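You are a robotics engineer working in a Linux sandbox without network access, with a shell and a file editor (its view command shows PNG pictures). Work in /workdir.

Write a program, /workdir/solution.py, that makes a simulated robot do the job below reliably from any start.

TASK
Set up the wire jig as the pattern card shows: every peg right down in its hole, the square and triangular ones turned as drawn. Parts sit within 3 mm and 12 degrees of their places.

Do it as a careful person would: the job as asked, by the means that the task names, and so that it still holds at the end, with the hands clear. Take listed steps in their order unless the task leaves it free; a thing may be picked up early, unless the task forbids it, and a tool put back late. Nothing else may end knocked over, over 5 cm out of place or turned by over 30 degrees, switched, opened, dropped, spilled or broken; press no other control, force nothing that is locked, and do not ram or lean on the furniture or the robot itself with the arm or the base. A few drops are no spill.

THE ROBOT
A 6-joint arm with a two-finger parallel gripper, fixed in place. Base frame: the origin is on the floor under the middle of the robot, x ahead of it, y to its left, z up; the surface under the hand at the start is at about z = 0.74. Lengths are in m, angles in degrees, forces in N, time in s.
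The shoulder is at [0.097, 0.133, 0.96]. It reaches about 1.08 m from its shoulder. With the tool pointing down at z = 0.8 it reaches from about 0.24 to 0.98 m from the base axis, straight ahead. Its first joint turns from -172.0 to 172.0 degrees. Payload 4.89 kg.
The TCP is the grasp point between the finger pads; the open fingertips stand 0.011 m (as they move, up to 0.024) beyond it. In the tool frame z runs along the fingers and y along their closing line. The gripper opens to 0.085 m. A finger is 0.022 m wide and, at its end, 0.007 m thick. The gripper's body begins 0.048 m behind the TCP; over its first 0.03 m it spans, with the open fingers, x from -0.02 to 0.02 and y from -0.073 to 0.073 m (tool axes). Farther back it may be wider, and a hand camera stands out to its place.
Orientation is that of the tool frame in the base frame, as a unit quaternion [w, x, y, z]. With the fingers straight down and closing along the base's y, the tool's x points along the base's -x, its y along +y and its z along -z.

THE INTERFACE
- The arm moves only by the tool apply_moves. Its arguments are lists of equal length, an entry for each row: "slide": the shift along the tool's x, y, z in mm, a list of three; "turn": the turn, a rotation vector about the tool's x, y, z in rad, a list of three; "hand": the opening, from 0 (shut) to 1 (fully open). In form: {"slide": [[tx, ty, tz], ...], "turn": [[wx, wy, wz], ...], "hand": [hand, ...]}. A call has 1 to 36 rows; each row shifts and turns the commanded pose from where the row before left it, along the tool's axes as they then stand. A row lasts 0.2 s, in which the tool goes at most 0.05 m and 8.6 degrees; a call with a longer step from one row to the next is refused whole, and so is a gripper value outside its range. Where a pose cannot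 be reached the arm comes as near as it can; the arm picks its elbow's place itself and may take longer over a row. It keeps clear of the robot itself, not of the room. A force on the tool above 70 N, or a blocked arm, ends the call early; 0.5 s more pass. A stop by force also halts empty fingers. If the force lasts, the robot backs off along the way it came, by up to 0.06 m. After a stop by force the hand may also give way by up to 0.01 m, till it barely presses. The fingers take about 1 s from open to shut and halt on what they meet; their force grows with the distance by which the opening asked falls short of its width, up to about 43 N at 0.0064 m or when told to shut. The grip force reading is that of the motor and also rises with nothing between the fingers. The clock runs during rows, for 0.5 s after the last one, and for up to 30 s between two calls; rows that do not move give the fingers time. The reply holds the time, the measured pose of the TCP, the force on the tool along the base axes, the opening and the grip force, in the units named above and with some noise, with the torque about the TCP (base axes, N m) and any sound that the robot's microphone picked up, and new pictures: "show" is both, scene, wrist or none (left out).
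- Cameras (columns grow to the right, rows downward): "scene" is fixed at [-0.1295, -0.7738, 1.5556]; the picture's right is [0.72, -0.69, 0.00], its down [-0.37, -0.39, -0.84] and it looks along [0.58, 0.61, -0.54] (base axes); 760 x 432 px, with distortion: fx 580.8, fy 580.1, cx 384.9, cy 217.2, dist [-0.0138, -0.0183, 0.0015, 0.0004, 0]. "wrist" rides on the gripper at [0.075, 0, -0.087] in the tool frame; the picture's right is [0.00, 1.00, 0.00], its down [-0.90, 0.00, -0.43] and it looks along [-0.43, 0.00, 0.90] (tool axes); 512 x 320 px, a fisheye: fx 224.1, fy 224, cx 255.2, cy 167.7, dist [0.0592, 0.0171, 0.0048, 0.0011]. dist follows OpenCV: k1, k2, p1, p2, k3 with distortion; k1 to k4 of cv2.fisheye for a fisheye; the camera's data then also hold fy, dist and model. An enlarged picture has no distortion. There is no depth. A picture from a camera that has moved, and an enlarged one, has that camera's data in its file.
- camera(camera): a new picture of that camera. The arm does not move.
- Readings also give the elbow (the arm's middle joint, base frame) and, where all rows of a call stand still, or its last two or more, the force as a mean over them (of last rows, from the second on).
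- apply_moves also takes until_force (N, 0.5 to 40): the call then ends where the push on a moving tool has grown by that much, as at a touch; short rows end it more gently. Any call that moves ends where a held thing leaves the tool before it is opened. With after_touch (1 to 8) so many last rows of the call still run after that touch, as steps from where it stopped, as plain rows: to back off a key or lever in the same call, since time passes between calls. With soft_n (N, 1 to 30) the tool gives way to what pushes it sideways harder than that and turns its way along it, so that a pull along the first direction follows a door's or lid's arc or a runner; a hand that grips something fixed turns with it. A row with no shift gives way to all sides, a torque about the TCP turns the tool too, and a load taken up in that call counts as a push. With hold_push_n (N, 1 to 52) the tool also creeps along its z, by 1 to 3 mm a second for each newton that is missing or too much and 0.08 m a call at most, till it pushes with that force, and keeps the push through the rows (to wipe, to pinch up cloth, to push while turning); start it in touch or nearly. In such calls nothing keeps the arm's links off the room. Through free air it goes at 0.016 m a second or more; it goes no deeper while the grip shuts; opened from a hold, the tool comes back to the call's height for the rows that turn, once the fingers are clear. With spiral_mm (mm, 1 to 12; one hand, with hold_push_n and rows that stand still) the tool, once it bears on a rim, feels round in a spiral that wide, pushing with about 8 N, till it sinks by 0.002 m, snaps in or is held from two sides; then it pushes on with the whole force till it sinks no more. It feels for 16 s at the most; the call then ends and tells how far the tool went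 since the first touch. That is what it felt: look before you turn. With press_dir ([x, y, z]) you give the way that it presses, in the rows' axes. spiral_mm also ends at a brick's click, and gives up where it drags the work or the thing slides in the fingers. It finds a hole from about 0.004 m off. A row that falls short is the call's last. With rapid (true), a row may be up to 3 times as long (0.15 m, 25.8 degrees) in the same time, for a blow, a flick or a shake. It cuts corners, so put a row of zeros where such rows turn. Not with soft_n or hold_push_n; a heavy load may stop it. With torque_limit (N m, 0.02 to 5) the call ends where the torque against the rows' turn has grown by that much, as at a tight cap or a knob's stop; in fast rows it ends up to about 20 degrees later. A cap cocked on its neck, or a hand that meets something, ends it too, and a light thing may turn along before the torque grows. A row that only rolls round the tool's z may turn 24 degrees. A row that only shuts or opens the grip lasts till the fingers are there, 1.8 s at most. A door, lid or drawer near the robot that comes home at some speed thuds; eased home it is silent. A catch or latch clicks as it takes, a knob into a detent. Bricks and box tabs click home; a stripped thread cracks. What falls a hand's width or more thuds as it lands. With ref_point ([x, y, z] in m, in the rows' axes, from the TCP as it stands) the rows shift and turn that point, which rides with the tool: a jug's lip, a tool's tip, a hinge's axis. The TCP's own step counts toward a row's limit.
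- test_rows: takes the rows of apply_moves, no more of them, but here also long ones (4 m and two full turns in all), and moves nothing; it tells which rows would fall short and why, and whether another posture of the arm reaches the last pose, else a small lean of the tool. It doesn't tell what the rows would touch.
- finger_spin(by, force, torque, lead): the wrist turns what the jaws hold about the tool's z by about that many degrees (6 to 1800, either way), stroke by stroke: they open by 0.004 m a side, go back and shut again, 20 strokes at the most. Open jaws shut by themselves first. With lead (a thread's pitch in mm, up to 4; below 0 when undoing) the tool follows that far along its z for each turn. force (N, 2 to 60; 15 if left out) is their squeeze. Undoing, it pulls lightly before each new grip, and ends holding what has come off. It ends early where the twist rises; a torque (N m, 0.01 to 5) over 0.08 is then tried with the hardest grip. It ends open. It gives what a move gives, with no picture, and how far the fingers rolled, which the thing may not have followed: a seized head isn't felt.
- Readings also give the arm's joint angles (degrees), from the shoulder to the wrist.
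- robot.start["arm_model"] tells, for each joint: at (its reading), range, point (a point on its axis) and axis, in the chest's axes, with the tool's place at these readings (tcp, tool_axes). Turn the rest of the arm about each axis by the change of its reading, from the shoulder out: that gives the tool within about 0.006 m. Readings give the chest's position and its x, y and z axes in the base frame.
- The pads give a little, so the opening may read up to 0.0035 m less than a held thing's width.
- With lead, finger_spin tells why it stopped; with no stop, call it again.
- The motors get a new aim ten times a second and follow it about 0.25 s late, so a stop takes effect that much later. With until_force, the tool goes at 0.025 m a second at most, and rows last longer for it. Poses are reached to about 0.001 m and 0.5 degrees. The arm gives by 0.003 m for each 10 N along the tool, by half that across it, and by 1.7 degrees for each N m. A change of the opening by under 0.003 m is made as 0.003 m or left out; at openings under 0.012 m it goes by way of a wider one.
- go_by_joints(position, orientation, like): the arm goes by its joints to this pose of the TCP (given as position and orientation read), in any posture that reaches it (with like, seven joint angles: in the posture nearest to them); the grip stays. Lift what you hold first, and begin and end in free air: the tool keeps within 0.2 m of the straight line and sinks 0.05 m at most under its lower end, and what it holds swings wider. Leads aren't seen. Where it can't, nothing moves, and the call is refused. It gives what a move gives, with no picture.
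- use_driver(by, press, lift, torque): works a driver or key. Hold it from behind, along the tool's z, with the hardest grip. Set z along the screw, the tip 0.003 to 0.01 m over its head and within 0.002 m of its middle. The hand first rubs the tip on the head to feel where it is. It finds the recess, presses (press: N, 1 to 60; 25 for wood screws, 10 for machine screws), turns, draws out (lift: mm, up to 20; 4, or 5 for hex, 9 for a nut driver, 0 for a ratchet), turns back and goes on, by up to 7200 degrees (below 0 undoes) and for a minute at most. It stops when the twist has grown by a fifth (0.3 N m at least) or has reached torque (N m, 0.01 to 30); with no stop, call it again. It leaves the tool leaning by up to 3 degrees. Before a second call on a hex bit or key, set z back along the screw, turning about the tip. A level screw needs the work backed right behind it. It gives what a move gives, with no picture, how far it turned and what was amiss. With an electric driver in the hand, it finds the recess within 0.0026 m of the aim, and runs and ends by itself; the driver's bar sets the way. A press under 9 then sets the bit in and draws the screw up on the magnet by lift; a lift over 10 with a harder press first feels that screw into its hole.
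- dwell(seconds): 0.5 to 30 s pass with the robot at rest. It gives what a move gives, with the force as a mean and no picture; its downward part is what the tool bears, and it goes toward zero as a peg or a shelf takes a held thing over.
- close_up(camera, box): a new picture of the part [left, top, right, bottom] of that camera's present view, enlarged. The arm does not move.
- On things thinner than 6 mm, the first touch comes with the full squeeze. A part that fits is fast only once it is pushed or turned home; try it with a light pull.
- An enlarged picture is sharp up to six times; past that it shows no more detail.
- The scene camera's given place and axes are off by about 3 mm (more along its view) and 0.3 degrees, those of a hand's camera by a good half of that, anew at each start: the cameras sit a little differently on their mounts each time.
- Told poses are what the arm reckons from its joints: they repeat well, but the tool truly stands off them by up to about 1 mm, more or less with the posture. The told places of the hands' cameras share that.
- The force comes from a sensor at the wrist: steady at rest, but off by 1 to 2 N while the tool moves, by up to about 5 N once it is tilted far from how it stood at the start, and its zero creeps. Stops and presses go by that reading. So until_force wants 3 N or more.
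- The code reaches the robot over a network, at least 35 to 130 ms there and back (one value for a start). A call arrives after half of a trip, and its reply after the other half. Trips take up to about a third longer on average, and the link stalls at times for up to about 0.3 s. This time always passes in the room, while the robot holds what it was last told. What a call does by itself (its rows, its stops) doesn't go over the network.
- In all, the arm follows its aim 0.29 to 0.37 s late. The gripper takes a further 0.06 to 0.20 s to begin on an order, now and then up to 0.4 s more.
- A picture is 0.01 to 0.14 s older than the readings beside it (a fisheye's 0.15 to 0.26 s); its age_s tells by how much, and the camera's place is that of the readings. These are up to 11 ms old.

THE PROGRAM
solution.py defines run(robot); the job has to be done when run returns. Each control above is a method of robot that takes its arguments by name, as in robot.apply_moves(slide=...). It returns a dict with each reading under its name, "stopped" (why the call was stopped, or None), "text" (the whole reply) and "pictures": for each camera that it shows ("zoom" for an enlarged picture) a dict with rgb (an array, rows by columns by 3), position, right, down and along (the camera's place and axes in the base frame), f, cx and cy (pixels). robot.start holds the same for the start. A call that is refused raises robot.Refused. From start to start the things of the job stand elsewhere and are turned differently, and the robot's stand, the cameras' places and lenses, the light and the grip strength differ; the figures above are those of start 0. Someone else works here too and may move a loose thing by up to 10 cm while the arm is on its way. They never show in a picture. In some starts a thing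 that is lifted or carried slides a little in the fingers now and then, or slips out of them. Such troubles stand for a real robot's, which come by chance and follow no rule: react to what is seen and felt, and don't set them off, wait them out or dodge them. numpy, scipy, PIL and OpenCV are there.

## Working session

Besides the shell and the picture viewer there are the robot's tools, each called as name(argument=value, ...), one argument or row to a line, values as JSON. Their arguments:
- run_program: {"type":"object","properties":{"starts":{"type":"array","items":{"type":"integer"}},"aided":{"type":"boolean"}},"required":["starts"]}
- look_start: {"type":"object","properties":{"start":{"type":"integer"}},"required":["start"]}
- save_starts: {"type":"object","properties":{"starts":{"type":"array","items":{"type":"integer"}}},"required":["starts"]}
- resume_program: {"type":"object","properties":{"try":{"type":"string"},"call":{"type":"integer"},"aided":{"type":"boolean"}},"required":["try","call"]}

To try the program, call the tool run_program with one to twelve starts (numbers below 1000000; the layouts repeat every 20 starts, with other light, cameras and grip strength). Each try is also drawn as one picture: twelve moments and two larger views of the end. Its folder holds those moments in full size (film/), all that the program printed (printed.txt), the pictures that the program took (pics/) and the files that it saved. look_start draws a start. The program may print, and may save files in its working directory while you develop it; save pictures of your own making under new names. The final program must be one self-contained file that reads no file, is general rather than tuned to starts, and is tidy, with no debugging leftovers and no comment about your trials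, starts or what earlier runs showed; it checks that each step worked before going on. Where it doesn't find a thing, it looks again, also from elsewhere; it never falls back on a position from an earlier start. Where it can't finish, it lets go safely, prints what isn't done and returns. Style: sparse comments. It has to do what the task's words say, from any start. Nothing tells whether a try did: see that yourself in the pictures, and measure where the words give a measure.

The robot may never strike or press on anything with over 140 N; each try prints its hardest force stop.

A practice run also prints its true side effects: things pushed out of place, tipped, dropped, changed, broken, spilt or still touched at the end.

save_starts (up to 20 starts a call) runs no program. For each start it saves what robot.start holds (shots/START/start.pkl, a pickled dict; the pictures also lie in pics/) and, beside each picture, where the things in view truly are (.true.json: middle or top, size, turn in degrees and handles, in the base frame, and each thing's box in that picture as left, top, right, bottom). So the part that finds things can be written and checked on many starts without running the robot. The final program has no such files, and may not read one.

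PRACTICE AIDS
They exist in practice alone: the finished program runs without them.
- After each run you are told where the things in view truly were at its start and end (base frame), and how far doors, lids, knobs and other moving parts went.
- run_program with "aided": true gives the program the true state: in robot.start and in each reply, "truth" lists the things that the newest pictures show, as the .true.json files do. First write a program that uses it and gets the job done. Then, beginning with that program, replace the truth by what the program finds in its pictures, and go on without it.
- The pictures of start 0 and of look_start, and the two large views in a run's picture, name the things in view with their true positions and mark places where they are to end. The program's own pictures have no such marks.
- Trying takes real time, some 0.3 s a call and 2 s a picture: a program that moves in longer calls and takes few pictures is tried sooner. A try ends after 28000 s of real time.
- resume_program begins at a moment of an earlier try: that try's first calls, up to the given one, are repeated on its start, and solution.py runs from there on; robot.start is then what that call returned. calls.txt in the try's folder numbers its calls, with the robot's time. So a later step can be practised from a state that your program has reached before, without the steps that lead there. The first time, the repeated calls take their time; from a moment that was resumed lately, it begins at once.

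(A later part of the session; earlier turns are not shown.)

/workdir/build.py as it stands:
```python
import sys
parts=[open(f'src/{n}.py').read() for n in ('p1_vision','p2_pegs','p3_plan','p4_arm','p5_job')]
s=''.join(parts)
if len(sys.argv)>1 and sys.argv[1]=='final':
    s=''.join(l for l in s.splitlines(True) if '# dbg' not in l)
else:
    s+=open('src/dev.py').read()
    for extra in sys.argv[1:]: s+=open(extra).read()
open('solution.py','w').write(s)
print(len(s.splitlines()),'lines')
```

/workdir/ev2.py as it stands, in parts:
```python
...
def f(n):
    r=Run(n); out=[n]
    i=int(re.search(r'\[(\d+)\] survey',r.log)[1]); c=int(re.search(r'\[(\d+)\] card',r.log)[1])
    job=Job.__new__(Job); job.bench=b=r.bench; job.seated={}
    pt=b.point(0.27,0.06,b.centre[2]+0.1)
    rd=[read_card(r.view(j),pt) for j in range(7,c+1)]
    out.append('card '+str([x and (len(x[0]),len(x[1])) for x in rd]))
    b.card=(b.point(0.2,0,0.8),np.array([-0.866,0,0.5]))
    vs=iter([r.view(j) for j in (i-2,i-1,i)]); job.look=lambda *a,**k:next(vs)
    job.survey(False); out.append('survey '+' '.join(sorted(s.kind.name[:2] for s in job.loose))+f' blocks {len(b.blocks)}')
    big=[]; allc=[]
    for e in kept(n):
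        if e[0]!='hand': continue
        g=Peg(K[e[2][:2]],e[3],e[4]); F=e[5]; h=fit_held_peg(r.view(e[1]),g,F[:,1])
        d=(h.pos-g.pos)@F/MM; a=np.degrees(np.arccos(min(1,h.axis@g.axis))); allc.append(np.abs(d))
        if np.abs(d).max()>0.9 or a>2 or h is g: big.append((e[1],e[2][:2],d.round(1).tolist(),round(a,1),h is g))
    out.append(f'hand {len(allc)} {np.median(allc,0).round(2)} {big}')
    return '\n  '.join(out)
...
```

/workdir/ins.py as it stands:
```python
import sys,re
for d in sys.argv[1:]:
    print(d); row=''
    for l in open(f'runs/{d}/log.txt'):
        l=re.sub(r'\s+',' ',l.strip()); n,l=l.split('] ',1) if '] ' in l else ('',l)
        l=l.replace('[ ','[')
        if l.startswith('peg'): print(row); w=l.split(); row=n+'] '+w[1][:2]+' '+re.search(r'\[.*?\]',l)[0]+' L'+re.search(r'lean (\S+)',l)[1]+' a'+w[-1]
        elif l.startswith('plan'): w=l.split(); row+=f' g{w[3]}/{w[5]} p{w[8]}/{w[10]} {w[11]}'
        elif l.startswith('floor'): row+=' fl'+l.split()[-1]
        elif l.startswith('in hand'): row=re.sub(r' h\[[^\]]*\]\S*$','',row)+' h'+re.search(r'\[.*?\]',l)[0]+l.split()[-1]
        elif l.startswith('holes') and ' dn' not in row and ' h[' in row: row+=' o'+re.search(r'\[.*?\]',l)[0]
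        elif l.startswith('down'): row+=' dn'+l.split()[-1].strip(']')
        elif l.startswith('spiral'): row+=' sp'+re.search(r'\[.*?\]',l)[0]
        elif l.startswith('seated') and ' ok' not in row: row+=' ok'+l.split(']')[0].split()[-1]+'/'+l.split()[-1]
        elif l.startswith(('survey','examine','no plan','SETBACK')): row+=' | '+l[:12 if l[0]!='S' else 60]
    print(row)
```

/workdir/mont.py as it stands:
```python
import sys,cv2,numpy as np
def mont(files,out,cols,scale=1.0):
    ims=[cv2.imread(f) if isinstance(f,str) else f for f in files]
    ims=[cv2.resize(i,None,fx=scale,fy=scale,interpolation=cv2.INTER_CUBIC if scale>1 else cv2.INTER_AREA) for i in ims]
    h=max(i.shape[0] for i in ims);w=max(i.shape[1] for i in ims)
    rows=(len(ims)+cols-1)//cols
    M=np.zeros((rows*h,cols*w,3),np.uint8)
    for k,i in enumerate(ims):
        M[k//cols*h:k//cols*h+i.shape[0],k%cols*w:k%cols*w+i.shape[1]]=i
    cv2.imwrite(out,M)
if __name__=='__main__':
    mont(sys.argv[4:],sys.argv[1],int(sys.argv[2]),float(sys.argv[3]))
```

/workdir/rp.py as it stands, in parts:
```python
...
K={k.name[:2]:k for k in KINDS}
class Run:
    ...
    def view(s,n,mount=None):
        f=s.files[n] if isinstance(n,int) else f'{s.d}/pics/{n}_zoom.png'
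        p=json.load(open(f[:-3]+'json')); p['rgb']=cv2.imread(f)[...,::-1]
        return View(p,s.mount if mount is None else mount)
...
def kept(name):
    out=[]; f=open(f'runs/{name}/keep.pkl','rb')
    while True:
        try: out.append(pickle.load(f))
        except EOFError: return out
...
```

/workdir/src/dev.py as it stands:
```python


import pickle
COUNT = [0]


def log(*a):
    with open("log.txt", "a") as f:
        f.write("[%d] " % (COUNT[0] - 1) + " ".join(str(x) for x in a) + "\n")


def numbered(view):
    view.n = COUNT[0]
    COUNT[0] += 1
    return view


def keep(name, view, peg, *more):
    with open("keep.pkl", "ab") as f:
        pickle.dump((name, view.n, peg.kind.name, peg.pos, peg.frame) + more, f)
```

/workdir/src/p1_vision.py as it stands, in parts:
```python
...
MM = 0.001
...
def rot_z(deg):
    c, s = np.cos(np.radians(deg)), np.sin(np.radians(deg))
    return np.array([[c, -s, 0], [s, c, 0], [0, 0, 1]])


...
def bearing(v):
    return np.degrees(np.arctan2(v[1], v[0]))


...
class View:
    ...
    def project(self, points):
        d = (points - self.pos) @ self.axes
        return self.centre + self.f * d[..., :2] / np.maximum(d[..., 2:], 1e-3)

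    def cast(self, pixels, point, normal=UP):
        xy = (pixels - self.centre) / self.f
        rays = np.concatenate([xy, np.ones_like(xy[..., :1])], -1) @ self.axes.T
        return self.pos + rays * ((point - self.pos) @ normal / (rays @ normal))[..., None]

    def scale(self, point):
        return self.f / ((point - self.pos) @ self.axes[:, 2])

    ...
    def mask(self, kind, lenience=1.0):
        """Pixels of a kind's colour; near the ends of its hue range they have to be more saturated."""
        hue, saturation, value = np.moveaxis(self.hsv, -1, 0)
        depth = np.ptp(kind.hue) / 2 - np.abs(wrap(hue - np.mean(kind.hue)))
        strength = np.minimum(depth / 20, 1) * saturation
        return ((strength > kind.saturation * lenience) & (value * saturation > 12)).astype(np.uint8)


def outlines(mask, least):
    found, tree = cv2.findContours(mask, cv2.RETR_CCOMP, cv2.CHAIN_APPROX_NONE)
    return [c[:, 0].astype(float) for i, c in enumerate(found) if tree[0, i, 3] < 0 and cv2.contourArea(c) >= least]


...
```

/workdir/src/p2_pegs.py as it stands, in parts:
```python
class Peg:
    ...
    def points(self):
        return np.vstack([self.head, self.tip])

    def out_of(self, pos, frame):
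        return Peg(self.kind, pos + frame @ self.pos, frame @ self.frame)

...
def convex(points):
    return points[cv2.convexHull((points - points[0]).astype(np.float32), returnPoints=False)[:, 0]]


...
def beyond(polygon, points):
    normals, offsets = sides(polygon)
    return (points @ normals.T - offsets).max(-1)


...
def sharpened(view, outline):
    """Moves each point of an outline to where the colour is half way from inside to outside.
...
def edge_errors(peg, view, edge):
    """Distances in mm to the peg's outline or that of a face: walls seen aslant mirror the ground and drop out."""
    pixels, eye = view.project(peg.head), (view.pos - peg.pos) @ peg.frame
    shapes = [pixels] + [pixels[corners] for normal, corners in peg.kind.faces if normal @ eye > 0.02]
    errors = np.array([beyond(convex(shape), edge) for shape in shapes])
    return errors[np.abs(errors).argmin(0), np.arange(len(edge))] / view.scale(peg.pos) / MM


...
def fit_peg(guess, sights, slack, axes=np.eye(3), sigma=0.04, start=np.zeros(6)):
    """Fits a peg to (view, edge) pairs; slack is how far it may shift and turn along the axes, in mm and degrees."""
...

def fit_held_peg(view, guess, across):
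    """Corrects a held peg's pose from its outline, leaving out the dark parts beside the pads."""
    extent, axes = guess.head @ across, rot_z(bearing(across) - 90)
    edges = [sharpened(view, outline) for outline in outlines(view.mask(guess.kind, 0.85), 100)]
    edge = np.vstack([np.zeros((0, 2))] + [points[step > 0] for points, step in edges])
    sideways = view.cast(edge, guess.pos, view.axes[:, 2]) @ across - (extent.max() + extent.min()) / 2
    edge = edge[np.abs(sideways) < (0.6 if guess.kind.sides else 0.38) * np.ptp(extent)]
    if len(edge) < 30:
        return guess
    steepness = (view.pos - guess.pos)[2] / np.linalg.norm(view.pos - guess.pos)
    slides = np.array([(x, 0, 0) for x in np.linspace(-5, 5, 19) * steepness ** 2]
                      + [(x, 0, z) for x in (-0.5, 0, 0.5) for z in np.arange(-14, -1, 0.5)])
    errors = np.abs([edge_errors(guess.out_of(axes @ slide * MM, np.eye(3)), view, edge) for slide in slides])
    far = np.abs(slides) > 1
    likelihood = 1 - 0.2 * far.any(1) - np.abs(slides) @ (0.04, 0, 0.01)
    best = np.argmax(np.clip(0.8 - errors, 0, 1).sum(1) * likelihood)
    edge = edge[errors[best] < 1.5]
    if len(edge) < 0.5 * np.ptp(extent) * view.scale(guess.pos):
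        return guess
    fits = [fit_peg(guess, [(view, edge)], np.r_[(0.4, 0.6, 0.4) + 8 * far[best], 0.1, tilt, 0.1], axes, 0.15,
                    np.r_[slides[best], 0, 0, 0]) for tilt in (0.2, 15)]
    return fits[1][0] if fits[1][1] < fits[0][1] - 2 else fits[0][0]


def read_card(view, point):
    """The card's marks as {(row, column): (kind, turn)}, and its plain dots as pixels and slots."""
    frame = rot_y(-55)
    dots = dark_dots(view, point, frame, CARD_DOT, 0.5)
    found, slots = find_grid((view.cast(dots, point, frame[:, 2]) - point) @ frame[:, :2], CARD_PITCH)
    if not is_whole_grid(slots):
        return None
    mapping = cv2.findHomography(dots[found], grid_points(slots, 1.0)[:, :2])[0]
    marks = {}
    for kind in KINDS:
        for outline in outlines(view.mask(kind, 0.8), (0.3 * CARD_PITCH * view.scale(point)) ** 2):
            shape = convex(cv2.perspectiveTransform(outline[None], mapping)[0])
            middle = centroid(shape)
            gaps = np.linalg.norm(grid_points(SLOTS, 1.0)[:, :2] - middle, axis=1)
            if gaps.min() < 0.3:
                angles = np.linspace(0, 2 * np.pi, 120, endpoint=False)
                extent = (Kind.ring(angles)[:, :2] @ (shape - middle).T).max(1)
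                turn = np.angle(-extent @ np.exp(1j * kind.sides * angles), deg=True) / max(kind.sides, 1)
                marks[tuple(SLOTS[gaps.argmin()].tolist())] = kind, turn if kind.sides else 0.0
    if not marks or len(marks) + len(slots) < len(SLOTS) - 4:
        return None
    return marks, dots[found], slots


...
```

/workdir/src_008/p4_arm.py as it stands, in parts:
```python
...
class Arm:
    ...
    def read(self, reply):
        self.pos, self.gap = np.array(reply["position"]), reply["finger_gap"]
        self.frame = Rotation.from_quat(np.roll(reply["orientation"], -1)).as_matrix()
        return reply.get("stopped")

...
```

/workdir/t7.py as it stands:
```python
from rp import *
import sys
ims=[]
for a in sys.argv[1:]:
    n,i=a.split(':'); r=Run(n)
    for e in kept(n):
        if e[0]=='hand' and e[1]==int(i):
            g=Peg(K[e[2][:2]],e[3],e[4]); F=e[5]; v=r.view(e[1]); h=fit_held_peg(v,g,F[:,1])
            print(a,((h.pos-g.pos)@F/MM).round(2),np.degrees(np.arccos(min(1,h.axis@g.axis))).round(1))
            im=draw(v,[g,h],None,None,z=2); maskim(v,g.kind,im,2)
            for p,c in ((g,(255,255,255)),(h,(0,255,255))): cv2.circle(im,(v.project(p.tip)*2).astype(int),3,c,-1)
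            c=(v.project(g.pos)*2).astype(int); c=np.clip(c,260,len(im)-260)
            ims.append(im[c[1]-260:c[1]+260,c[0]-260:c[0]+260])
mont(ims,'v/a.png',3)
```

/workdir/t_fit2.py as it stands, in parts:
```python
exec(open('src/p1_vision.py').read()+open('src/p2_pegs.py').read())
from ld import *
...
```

```bash
cd /workdir && grep -h -A2 "peg triang" runs/01[1]*/log.txt runs/008*/log.txt | grep -E "plan" | awk '{print $5,$7,$10,$12,$13}' | sort | uniq -c | sort -rn | head -12; grep -E "^\[(28|29)\]" runs/011_start25/log.txt | cut -c1-170; echo; grep -E "^\[(36|37|38|39)\]" runs/011_start27/log.txt | cut -c1-170; echo;  grep -E "^\[(25|26|27|28|29|30)\]" runs/011_start27/log.txt | cut -c1-170
```

```text
      8 -0 0 -30 0 E1
      4 0 0 -30 0 E1
      3 -38 0 -90 -0 None
      2 76 0 90 0 None
      2 60 0 30 0 E1
      2 -38 0 -90 0 None
      2 -37 0 -90 -0 None
      1 89 40 90 -50 A1
      1 77 0 90 -0 None
      1 76 40 90 -50 A1
      1 75 0 90 -0 None
      1 -90 -50 -90 40 None
[28] peg triangular [625.6 180.2 773.3] lean 0.2 pin 6 face 30.0 agree 1.00
[28]   plan grip yaw -60 tilt 0 place yaw 31 tilt 0 E1 gap 30.9
[28]    apply 8 {} [623.2 179.1 847.4] 0.0304 None
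[28]    apply 1 {} [623.  177.9 847.6] 0.0304 None
[28]    apply 1 {} [623.1 179.4 847.1] 0.0304 None
[28]    apply 1 {} [623.2 179.1 847.3] 0.0304 None
[28]    apply 11 {'until_force': 5} [623.  178.3 792.3] 0.0304 None
[28]    apply 1 {} [622.9 178.2 792.3] 0.0196 None
[28]   grip gap 19.6 of 18.9 [ 0.4  2.8 19. ]
[28]    apply 4 {} [623.1 178.1 847.2] 0.0196 None
[28]    apply 15 {} [571.7 -42.3 847.3] 0.0 stopped in row 15: the held thing left the tool; the commanded pose is now the measured one
[28] SETBACK the peg has left the fingers
[28]    apply 7 {} [680.   20.8 902.3] 0.0 None
[29]    apply 5 {} [ 679.8 -100.3  902.4] 0.0 None

[36] peg triangular [624.6 181.2 772.5] lean 0.1 pin 6 face 30.1 agree 0.97
[36]   plan grip yaw -60 tilt 0 place yaw -90 tilt 0 E1 gap 30.9
[36]    apply 8 {} [622.1 180.2 847.7] 0.0308 None
[36]    apply 1 {} [622.2 179.2 847.7] 0.0308 None
[36]    apply 1 {} [622.2 179.4 847.5] 0.0308 None
[36]    apply 1 {} [621.7 180.1 847.6] 0.0308 None
[36]    apply 12 {'until_force': 5} [621.8 180.1 792.6] 0.0308 None
[36]    apply 1 {} [621.8 180.  792.6] 0.0196 None
[36]   grip gap 19.6 of 18.9 [-0.4  2.8 20.1]
[36]    apply 4 {} [621.9 180.  848. ] 0.0196 None
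[36]    apply 10 {} [566.3 -39.7 848. ] 0.0196 None
[37]   in hand [ 0.12  0.1  12.68] pin -0.0
[37]    apply 7 {'until_force': 6} [566.  -38.6 826.8] 0.0196 None
[38]   in hand [ 0.09  0.07 12.67] pin -0.0
[38]   holes 6 [-0.04  0.01 -0.08]
[38]    apply 1 {} [566.6 -39.5 826.9] 0.0196 None
[38]    apply 1 {} [566.6 -39.4 826.9] 0.0196 None
[38]    apply 7 {'until_force': 5} [567.1 -39.4 808. ] 0.0196 None
[38]   down [ 0.45 -0.24 -2.39]
[38]    apply 1 {} [567.1 -39.4 808. ] 0.0312 None
[38]    apply 3 {} [567.  -39.3 848.1] 0.0312 None
[38]    apply 3 {} [568.7 -58.1 848. ] 0.0312 None
[39]   holes 6 [ 0.13  0.02 -0.21]
[39]    apply 15 {} [587.   40.  847.5] 0.0312 None

[25] peg small round [501.6 -48.8 757.2] lean 90.0 pin -90 face -89.6 agree 0.98
[25]   plan grip yaw 90 tilt -50 place yaw 75 tilt 40 G1 gap 24.0
[25]    apply 19 {} [500.9 -30.9 849. ] 0.0236 None
[25]    apply 1 {} [501.4 -31.8 848.7] 0.0236 None
[25]    apply 14 {'until_force': 5} [501.8 -32.6 782.6] 0.0236 None
[25]    apply 6 {'until_force': 5} [500.9 -32.8 775.9] 0.0236 stopped in row 6: the force on the tool changed by as much as was asked; the commanded pose now lies on the 
[25]   floor felt at -0.1
[25]    apply 1 {} [500.9 -32.8 776.8] 0.0236 None
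[25]    apply 1 {} [500.8 -32.8 776.8] 0.012 None
[25]   grip gap 12.0 of 12.0 [-4.6  0.  24.6]
[25]    apply 5 {} [500.8 -33.3 847.5] 0.012 None
[25]    apply 18 {} [564.6 -94.8 848. ] 0.012 None
[26]   in hand [ 0.03  0.24 -0.01] pin -39.8
[26]    apply 10 {'until_force': 6} [564.7 -94.8 809.4] 0.012 None
[27]   in hand [0.08 0.02 0.01] pin -39.8
[27]   holes 4 [-0.23 -0.98  0.51]
[27]    apply 1 {} [564.7 -94.8 809.5] 0.012 None
[27]    apply 1 {} [563.9 -95.1 809.4] 0.012 None
[27]    apply 1 {} [564.6 -96.2 809.2] 0.012 None
[27]    apply 6 {'until_force': 5} [565.3 -96.  803.8] 0.0116 stopped in row 4: the force on the tool changed by as much as was asked; the commanded pose now lies on the 
[27]   down [ 0.92 -0.78  9.63]
[27]    apply 2 {'hold_push_n': 10, 'spiral_mm': 4, 'press_dir': [0.64214770518105, 0.004779249426070442, 0.7665660333628372]} [569.2 -98.8 799.7] 0.012 None
[27]   spiral [ 4.82 -3.58  5.53]
[27]    apply 1 {} [568.6 -99.1 807.1] 0.012 None
[27]    apply 4 {'until_force': 6} [563.6 -94.3 806.5] 0.012 None
[28]   in hand [ 6.02 -0.01  7.35] pin -39.8
[28]   holes 5 [ 0.1  -0.02  0.12]
[28]    apply 1 {} [564.4 -93.7 806.6] 0.012 None
[28]    apply 1 {} [565.9 -93.8 806.5] 0.012 None
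[28]    apply 1 {} [564.4 -93.8 806.8] 0.012 None
[28]    apply 3 {'until_force': 5} [564.5 -93.7 800.1] 0.012 stopped in row 3: the force on the tool changed by as much as was asked; the commanded pose now lies on the r
[28]   down [-0.34  0.13 -3.54]
[28]    apply 1 {} [564.5 -93.7 800.1] 0.024 None
[28]    apply 4 {} [564.5 -93.7 847.3] 0.024 None
[28]    apply 9 {} [573.8 -58.2 848.4] 0.024 None
[29]   holes 8 [0.08 0.06 0.17]
[29]   seated? G1 [0.4 0.1 0.1] lean 0.1 turn 0.3 agree 0.84
[29]    apply 13 {} [ 641.9 -179.2  847.5] 0.024 None
[30]    apply 4 {} [ 641.5 -259.5  847.2] 0.024 None
```

```bash
cd /workdir && python3 t7.py 011_start27:37 011_start27:38 011_start27:26 011_start27:27 011_start27:28 011_start27:29
```

```text
011_start27:37 [ 0.12  0.1  12.68] 0.0
011_start27:38 [ 0.09  0.07 12.68] 0.0
011_start27:26 [ 0.03  0.24 -0.01] 0.0
011_start27:27 [0.07 0.02 0.  ] 0.0
011_start27:28 [ 6.02 -0.01  7.35] 0.0
```

View /workdir/v/a.png

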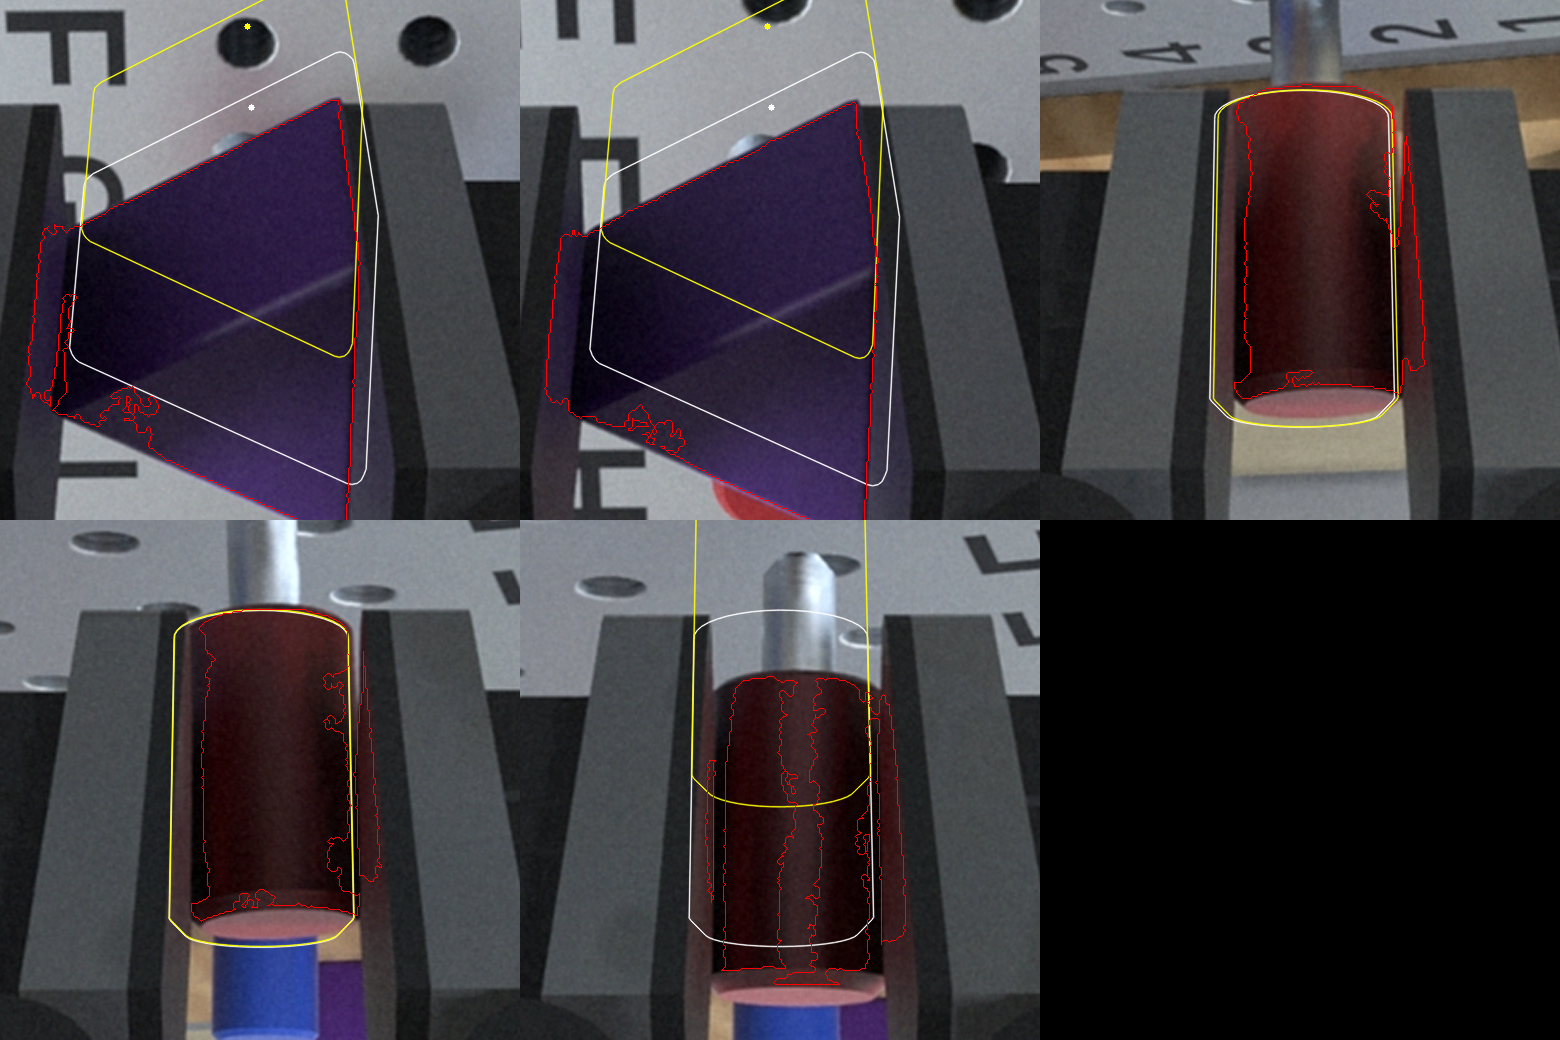

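```bash
cd /workdir && cat > t8.py <<'E'
from rp import *
import sys
for a in sys.argv[1:]:
    n,i=a.split(':'); r=Run(n)
    for e in kept(n):
        if e[0]=='hand' and e[1]==int(i):
            g=Peg(K[e[2][:2]],e[3],e[4]); F=e[5]; v=r.view(e[1])
            ed=[sharpened(v,o) for o in outlines(v.mask(g.kind,0.85),100)]; edge=np.vstack([p[s>0] for p,s in ed])
            ext=g.head@F[:,1]; sw=v.cast(edge,g.pos,v.axes[:,2])@F[:,1]-(ext.max()+ext.min())/2
            edge=edge[np.abs(sw)<0.4*np.ptp(ext)]
            for st in ((-3,0,0),(0,0,-5)):
                h,c=fit_peg(g,[(v,edge)],(20,2,20,.1,.1,3),F,0.05,np.r_[st,0,0,0.])
                print(a,((h.pos-g.pos)@F/MM).round(2),round(c,1))
E
python3 t8.py 011_start27:37 011_start27:38 008_start6:29 007_start0:19 007_start17:14 011_start30:14; grep -E "^\[(108|50|43)\]" runs/011_start27/log.txt | cut -c1-130 | grep -A5 "floor felt"; grep -h "grip gap" runs/011*/log.txt | awk '{print $4,$6}' | sort | uniq -c | sort -k3,3 -k2,2n | awk '{printf "%s:%s/%s ",$1,$2,$3}'; head -30 runs/011_start27/calls.txt | cut -c1-150
```

```text
011_start27:37 [-0.44 -0.16 -4.95] 0.2
011_start27:37 [-0.44 -0.16 -4.95] 0.2
011_start27:38 [-0.02 -0.15 -5.61] 0.4
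011_start27:38 [-0.02 -0.15 -5.61] 0.4
008_start6:29 [-3.52  1.39  0.7 ] 2.4
008_start6:29 [-3.52  1.39  0.7 ] 2.4
007_start0:19 [-2.22 -0.17  0.4 ] 1.3
007_start0:19 [-2.22 -0.17  0.4 ] 1.3
007_start17:14 [-1.14  0.   -0.61] 1.2
007_start17:14 [-1.14  0.   -0.61] 1.2
011_start30:14 [-1.42 -1.92  1.09] 1.2
011_start30:14 [-1.42 -1.92  1.09] 1.2
[43]   floor felt at -1.0
[43]    apply 1 {} [ 5.450e+02 -5.000e-01  7.928e+02] 0.0344 None
[43]    apply 1 {} [5.431e+02 2.000e-01 7.968e+02] 0.0068 None
[43]   grip gap 6.8 of 21.5 [ 0.6 -0.  25. ]
[43]    apply 1 {} [5.424e+02 7.000e-01 8.004e+02] 0.034 None
[43] SETBACK the fingers did not close on the peg
--
[50]   floor felt at -1.1
[50]    apply 1 {} [578.6 -28.3 792.4] 0.034 None
[50]    apply 1 {} [578.4 -28.4 793.8] 0.0184 None
[50]   grip gap 18.4 of 21.5 [-3.7 -0.  25.4]
[50]    apply 4 {} [578.4 -28.4 841.7] 0.0 stopped in row 4: the held thing left the tool; the commanded pose is now the measured 
[50] SETBACK the peg has left the fingers
--
[108]   floor felt at -1.3
[108]    apply 1 {} [596.6 -28.6 791.9] 0.034 None
[108]    apply 1 {} [596.7 -28.6 793.9] 0.018 None
[108]   grip gap 18.0 of 21.5 [ 2.8  0.  18.9]
[108]    apply 4 {} [596.3 -28.8 839. ] 0.0 stopped in row 4: the held thing left the tool; the commanded pose is now the measured
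[108] SETBACK the peg has left the fingers
1:11.5/12.0 1:11.6/12.0 6:11.9/12.0 37:12.0/12.0 30:12.1/12.0 1:0.0/16.0 2:15.8/16.0 16:16.0/16.0 6:16.1/16.0 3:17.5/18.0 4:17.6/18.0 2:17.7/18.0 10:17.9/18.0 19:18.0/18.0 2:18.2/18.0 4:19.5/18.9 9:19.6/18.9 1:0.0/21.5 1:6.8/21.5 1:10.0/21.5 1:17.2/21.5 2:18.0/21.5 2:18.4/21.5 1:18.7/21.5 1:18.8/21.5 1:19.1/21.5 3:19.2/21.5 2:19.6/21.5 2:20.0/21.5 1:25.5/25.9 1:25.9/25.9 1:26.0/25.9 2:26.1/25.9 1:25.5/26.0 1:25.6/26.0 1:25.9/26.0 4:26.0/26.0 1:29.5/29.5 1:29.7/29.5 1 2.8 s apply_moves
2 2.9 s close_up
3 6.3 s apply_moves
4 6.4 s close_up
5 8.8 s apply_moves
6 8.9 s close_up
7 12.4 s apply_moves
8 12.4 s close_up
9 14.3 s apply_moves
10 14.4 s close_up
11 17.8 s apply_moves
12 17.9 s close_up
13 20.3 s apply_moves
14 20.4 s close_up
15 24.3 s apply_moves
16 24.4 s close_up
17 26.3 s apply_moves
18 26.3 s close_up
19 29.0 s apply_moves
20 29.1 s close_up
21 31.7 s apply_moves
22 31.8 s close_up
23 34.4 s apply_moves
24 34.5 s close_up
25 37.2 s apply_moves
26 37.3 s close_up
27 38.9 s apply_moves
28 38.9 s close_up
29 40.4 s test_rows
30 40.5 s test_rows
```

```bash
cd /workdir && grep -n "" runs/011_start27/log.txt | tail -22 | cut -c1-120; tail -12 runs/011_start27/calls.txt; grep -h "held thing left" runs/0*/log.txt | cut -c1-90; grep -m3 -B1 -A1 "mount\|\] card \[\|chart" runs/011_start27/log.txt | cut -c1-250
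```

```text
764:[167]    apply 1 {} [593.7 -30.6 793.2] 0.0188 None
765:[167]   grip gap 18.8 of 21.5 [ 0.1  0.  19.1]
766:[167]    apply 4 {} [593.8 -31.2 840.6] 0.0 stopped in row 4: the held thing left the tool; the commanded pose is no
767:[167] SETBACK the peg has left the fingers
768:[167]    apply 1 {} [593.8 -31.4 847.7] 0.0 None
769:[167]    apply 7 {} [678.6  21.  902. ] 0.0 None
770:[168]    apply 5 {} [678.9 -99.7 902.3] 0.0 None
771:[169]   holes 46 [ 0.12 -0.15 -0.24]
772:[169]   holes 46 [-0.01  0.01 -0.12]
773:[169]   seated? G6 [-0.1  0.2  0.1] lean 0.2 turn -0.7 agree 0.97
774:[169]   seated? H3 [-0.   0.2  0. ] lean 0.4 turn 0.6 agree 0.89
775:[169]   seated? G1 [ 0.5 -0.1  0.2] lean 0.1 turn -0.2 agree 0.86
776:[169]   seated? E4 [ 0.1 -0.2 -0.1] lean 0.1 turn -0.6 agree 0.93
777:[169]   seated? C6 [0.3 0.1 0.3] lean 0.2 turn 0.4 agree 0.96
778:[169]   seated? B3 [-0.  -0.2  0.2] lean 0.4 turn -0.5 agree 0.92
779:[169]   seated? E7 [-0.  -0.2  0.1] lean 0.5 turn 4.0 agree 0.91
780:[169]   seated? A5 [-0.1  0.3  0.5] lean 0.6 turn 0.6 agree 0.92
781:[169]   seated? A7 [0.1 0.3 0.3] lean 0.4 turn 8.7 agree 0.94
782:[169]   seated? I5 [-0.1  0.2  0.4] lean 0.5 turn 4.2 agree 0.92
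783:[169]   seated? I7 [-0.1 -0.2  0.4] lean 0.5 turn 2.8 agree 0.92
784:[169]   seated? C1 [-0.1  0.3  0.3] lean 0.3 turn 0.8 agree 0.86
785:[169]    apply 5 {} [523.7 -40.2 997.3] 0.0 None
652 894.7 s apply_moves
653 897.4 s apply_moves
654 899.5 s apply_moves
655 900.4 s apply_moves
656 901.8 s apply_moves
657 903.2 s apply_moves
658 904.1 s apply_moves
659 906.3 s apply_moves
660 906.4 s close_up
661 908.2 s apply_moves
662 908.3 s close_up
663 911.7 s apply_moves
   apply 5 {} [558.1 -63.9 839.4] 0.0 stopped in row 5: the held thing left the tool; the 
   apply 11 {'until_force': 5} [554.3 -98.2 825.8] 0.0 stopped in row 5: the held thing le
[68]    apply 10 {} [ 655.1 -131.5  846.9] 0.0 stopped in row 6: the held thing left the t
[28]    apply 15 {} [571.7 -42.3 847.3] 0.0 stopped in row 15: the held thing left the too
[35]    apply 4 {} [554.1 -62.1 833.5] 0.0 stopped in row 4: the held thing left the tool;
[57]    apply 8 {} [664.3   6.  847.8] 0.0 stopped in row 5: the held thing left the tool;
[64]    apply 20 {} [504.9  13.1 847.5] 0.0 stopped in row 20: the held thing left the too
[101]    apply 4 {} [561.3 -39.2 839.8] 0.0 stopped in row 4: the held thing left the tool
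[108]    apply 4 {} [560.8 -39.3 839.7] 0.0 stopped in row 4: the held thing left the tool
[118]    apply 4 {} [561.  -40.1 839.1] 0.0 stopped in row 4: the held thing left the tool
[128]    apply 4 {} [560.  -37.  839.9] 0.0 stopped in row 4: the held thing left the tool
[138]    apply 4 {} [556.4 -51.6 822.4] 0.0 stopped in row 3: the held thing left the tool
[150]    apply 5 {} [509.  -67.5 809.8] 0.0 stopped in row 3: the held thing left the tool
[50]    apply 4 {} [578.4 -28.4 841.7] 0.0 stopped in row 4: the held thing left the tool;
[108]    apply 4 {} [596.3 -28.8 839. ] 0.0 stopped in row 4: the held thing left the tool
[120]    apply 4 {} [592.8 -26.8 840.5] 0.0 stopped in row 4: the held thing left the tool
[127]    apply 4 {} [593.9 -29.2 839.8] 0.0 stopped in row 4: the held thing left the tool
[137]    apply 4 {} [594.  -29.7 839.9] 0.0 stopped in row 4: the held thing left the tool
[147]    apply 4 {} [594.2 -29.9 840.5] 0.0 stopped in row 4: the held thing left the tool
[157]    apply 4 {} [594.9 -31.  838.2] 0.0 stopped in row 4: the held thing left the tool
[167]    apply 4 {} [593.8 -31.2 840.6] 0.0 stopped in row 4: the held thing left the tool
[63]    apply 7 {} [ 678.7 -113.4  848.2] 0.0 stopped in row 6: the held thing left the to
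[6] cal 63 63 [0.6364 0.033  0.8835]
[6] mount [-0.73 -0.66  3.24  0.7   2.77  1.97  0.45  0.86 -0.32 -0.04] rms 0.103 [ 0.6235 -0.0395  0.7677] yaw 0.033
[6]    apply 15 {} [ 673.2   80.  1148.2] 0.0852 None
--
[8] card pitch 0.02556487138449201
[8] card [0.2415933  0.06001499 0.09182391] [-0.86578419 -0.00151129  0.50041529] 13
[8]    apply 9 {} [ 663.   230.  1032.4] 0.0852 None
--
[10]    apply 9 {} [ 663.1 -310.8 1031.2] 0.0852 None
[11] chart [[[175.0, -397.0], [-157.0, 407.0]], [[79.0, 148.0], [-78.0, 293.0]], [[80.0, -292.0], [-78.0, -147.0]]]
[11] survey 13 [('sq', 621, -408), ('me', 746, -206), ('sm', 581, -155), ('la', 624, -259), ('tr', 624, 180), ('sq', 568, 129), ('me', 568, 230), ('me', 624, 129), ('sm', 624, 230), ('sm', 568, -259), ('sm', 568, 180), ('sm', 679, -259), ('sm', 678, 
```

```bash
cd /workdir && cp -r src src_011 && python3 - <<'E'
p='src/p2_pegs.py'; s=open(p).read()
old=s[s.index('def fit_held_peg'):s.index('def read_card')]
new='''def fit_held_peg(view, guess, across, height_felt=False):
    """Corrects a held peg's pose from its outline, leaving out the dark parts beside the pads."""
    kind, extent, axes = guess.kind, guess.head @ across, rot_z(bearing(across) - 90)
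    half_band = (0.5 if kind.sides else 0.38) * np.ptp(extent)

    def in_band(pixels):
        return np.abs(view.cast(pixels, guess.pos, view.axes[:, 2]) @ across - (extent.max() + extent.min()) / 2) < half_band

    edges = [sharpened(view, outline) for outline in outlines(view.mask(kind, 0.85), 100)]
    edge = np.vstack([np.zeros((0, 2))] + [points[(step > 0) & in_band(points)] for points, step in edges])
    pixels = np.stack(np.meshgrid(*[np.arange(0, size, 5) for size in view.rgb.shape[1::-1]]), -1).reshape(-1, 2)
    pixels = pixels[in_band(pixels)]
    votes = view.mask(kind, 0.85) - 1.0 * ((view.mask(kind, 0.3) == 0) & (view.hsv[..., 2] > 70))
    votes = votes[pixels[:, 1], pixels[:, 0]] * (5 / view.scale(guess.pos)) ** 2 / (2 * half_band)
    way = np.cross(across, guess.pos - view.pos)
    way /= np.linalg.norm(way)
    slides = np.arange(-10, 10.1, 0.4)
    pegs = [guess.out_of(way * slide * MM, np.eye(3)) for slide in slides]
    covered = np.array([votes[beyond(convex(view.project(peg.head)), pixels) < 0].sum() for peg in pegs])
    errors = np.abs([edge_errors(peg, view, edge) for peg in pegs])
    likelihood = (covered > covered.max() - 2.5 * MM) * (1 - 0.2 * (np.abs(slides) > 1) - 0.02 * np.abs(slides))
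    best = np.argmax(np.clip(0.8 - errors, 0, 1).sum(1) * likelihood)
    edge = edge[errors[best] < 1.5]
    if len(edge) < half_band * view.scale(guess.pos):
        return guess
    loose = 0.4 if abs(slides[best]) < 1 else 4
    fits = [fit_peg(guess, [(view, edge)], (loose, 0.6, 0.8 if height_felt else loose, 0.1, tilt, 0.1), axes, 0.15,
                    np.r_[slides[best] * way @ axes, 0, 0, 0]) for tilt in (0.2, 15)]
    return fits[1][0] if fits[1][1] < fits[0][1] - 2 else fits[0][0]


'''
s=s.replace(old,new)
open(p,'w').write(s)
E
python3 build.py; export OMP_NUM_THREADS=1; sed -i 's/round(a,1),h is g))/float(round(a,1)))+(("same",) if h is g else ()))/' ev2.py; time python3 ev2.py '0[01][178]*' | grep -v -E "card \[\(13, 50\), \(13, 50\)\]|survey la me me me sm sm sm sm sm sm sq sq tr" | paste - - | cut -c1-250
```

```text
1208 linesmultiprocessing.pool.RemoteTraceback: 
"""
Traceback (most recent call last):
  File "/workdir/ev2.py", line 12, in f
    job.survey(False); out.append('survey '+' '.join(sorted(s.kind.name[:2] for s in job.loose))+f' blocks {len(b.blocks)}')
    ~~~~~~~~~~^^^^^^^
  File "/workdir/solution.py", line 971, in survey
    self.loose.sort(key=lambda s: (sum(self.is_listed(s, [t]) for t in self.tried),
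    ~~~~~~~~~~~~~~~^^^^^^^^^^^^^^^^^^^^^^^^^^^^^^^^^^^^^^^^^^^^^^^^^^^^^^^^^^^^^^^^
  File "/workdir/solution.py", line 971, in <lambda>
    self.loose.sort(key=lambda s: (sum(self.is_listed(s, [t]) for t in self.tried),
                                                                       ^^^^^^^^^^
AttributeError: 'Job' object has no attribute 'tried'
"""

The above exception was the direct cause of the following exception:

Traceback (most recent call last):
  File "/workdir/ev2.py", line 23, in <module>
    with Pool(2) as P: print('\n'.join(P.map(f,runs,1)))
                                       ~~~~~^^^^^^^^^^
AttributeError: 'Job' object has no attribute 'tried'

real	0m10.348s
user	0m17.622s
sys	0m1.687s
```

```bash
cd /workdir && sed -i 's/job.seated={}/job.seated={}; job.tried=[]/' ev2.py; export OMP_NUM_THREADS=1; time python3 ev2.py '0[01][178]*' | grep -v -E "card \[\(13, 50\), \(13, 50\)\]|survey la me me me sm sm sm sm sm sm sq sq tr" | cut -c1-250
```

```text
007_start0
  hand 26 [0.26 0.05 0.18] [(19, 'me', [-2.0, -0.1, 0.2], 0.0), (20, 'me', [-1.7, -0.1, -0.2], 0.0), (39, 'sq', [0.5, -0.3, 1.1], 0.0)]
007_start13
  hand 26 [0.12 0.06 0.07] []
007_start17
  hand 3 [0.42 0.25 0.3 ] [(14, 'sq', [-1.3, 0.5, -0.3], 0.0)]
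007_start18
  hand 26 [0.14 0.34 0.08] [(46, 'sq', [0.3, 0.9, 0.2], 0.0), (66, 'sm', [-0.2, 0.9, -0.1], 0.0)]
008_start15
  hand 26 [0.25 0.19 0.16] []
008_start16
  hand 28 [0.17 0.3  0.11] []
008_start17
  hand 26 [0.15 0.08 0.1 ] []
008_start6
  hand 26 [0.18 0.42 0.14] [(29, 'sm', [-3.3, 0.7, 0.4], 0.0), (30, 'sm', [-2.6, 0.5, -0.5], 0.0)]
008_start7
  hand 26 [0. 0. 0.] []
008_start9
  hand 26 [0.19 0.34 0.12] []
011_start16
  hand 26 [0.16 0.07 0.1 ] [(46, 'sq', [-1.8, 0.0, 0.5], 0.0), (47, 'sq', [-2.0, 0.1, 0.1], 0.0)]
011_start20
  hand 26 [0.31 0.26 0.19] [(24, 'sm', [-2.1, 0.5, 0.9], 0.0), (25, 'sm', [-1.7, 0.1, 0.2], 0.0)]
011_start21
  hand 26 [0.19 0.29 0.16] []
011_start22
  hand 26 [0.13 0.06 0.09] []
011_start23
  hand 26 [0.12 0.06 0.05] []
011_start24
  hand 26 [0.15 0.31 0.09] []
011_start25
  hand 24 [0.18 0.29 0.1 ] [(19, 'sm', [-1.8, 0.3, -0.0], 0.0), (20, 'sm', [-1.6, 0.2, -0.1], 0.0)]
011_start26
  hand 26 [0.1  0.34 0.08] [(15, 'sq', [-1.0, -0.1, -0.5], 0.0), (19, 'me', [-1.8, -0.2, -1.5], 0.0), (20, 'me', [-1.7, -0.3, -2.2], 0.0)]
011_start27
  hand 27 [0.03 0.03 0.01] [(19, 'me', [-0.4, 0.2, 3.2], 0.0), (20, 'me', [-0.2, 0.3, 3.4], 0.0), (28, 'sm', [-3.1, 0.1, -0.6], 0.0), (37, 'tr', [-1.8, -0.4, -3.3], 0.0), (38, 'tr', [-1.3, -0.3, -4.0], 0.0)]
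011_start28
  hand 26 [0.12 0.2  0.07] []
011_start29
  hand 26 [0.17 0.12 0.09] [(14, 'sq', [-1.4, -0.2, 0.0], 0.0)]
011_start30
  hand 26 [0.21 0.22 0.12] []
real	0m40.861s
user	1m14.693s
sys	0m2.190s
```

```bash
cd /workdir && sed -i 's/slides = np.arange(-10, 10.1, 0.4)/slides = np.arange(-25, 26) * 0.4/' src/p2_pegs.py && python3 build.py && python3 t7.py 011_start16:47 011_start20:25 011_start25:20 011_start26:20 011_start27:20 011_start29:14 011_start29:15 007_start0:39 011_start27:28; for r in 16:45 20:23 25:18 26:18 27:18 29:13; do python3 ins.py 011_start${r%:*} | grep "^${r#*:}\]\|^\[${r#*:}\]" | cut -c1-170; done
```

```text
1208 lines
011_start16:47 [-1.95  0.05  0.1 ] 0.0
011_start20:25 [-1.67  0.07  0.17] 0.0
011_start25:20 [-1.65  0.21 -0.09] 0.0
011_start26:20 [-1.74 -0.34 -2.17] 0.0
011_start27:20 [-0.16  0.26  3.35] 0.0
011_start29:14 [-1.41 -0.17  0.  ] 0.0
011_start29:15 [-0.6  -0.13 -0.42] 0.0
007_start0:39 [ 0.54 -0.34  1.14] 0.0
011_start27:28 [-3.08  0.15 -0.63] 0.0
[45] sq [618.8 82.1 773.4] L0.0 a0.99 g0/0 p45/0 C6 h[-1.9 0.09 0.02]-0.2 o[0.36 0.52 0.13] dn9.45 sp[1.17 -1.21 -0.15] ok0.1/0.99
[23] sm [624.2 -173.5 771.3] L0.2 a1.00 g-90/0 p0/0 I5 h[-1.56 0.05 0.02]0.0 o[0.23 -0.24 0.37] dn0.16 ok-0.3/0.84
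[18] sm [595.8 -178.7 771.9] L0.3 a0.99 g-90/0 p0/0 I5 h[-1.73 0.21 0. ]-0.0 o[0.02 0.19 0.07] dn0.76 ok-0.1/0.85
[18] me [562.9 215.3 760.6] L90.2 a0.98 g-1/40 p-90/-50 B3 fl-0.4 h[-1.75 -0.34 -2.16]50.6 o[-0.84 -0.46 -0.3 ] dn0.64 ok0.3/0.88
[18] me [742.5 -208.5 772. ] L0.4 a1.00 g0/0 p0/0 H3 h[-0.04 0.24 3.21]0.3 o[-0.03 -0.03 0.14] dn-0.13 ok-0.2/0.89
[13] sq [702.4 -447.3 771.3] L0.1 a1.00 g-37/0 p-45/0 G6 h[-1.16 -0.48 -0.01]-0.1 o[-0.05 -0.13 0.03] dn-0.38 ok-0.2/0.99
```

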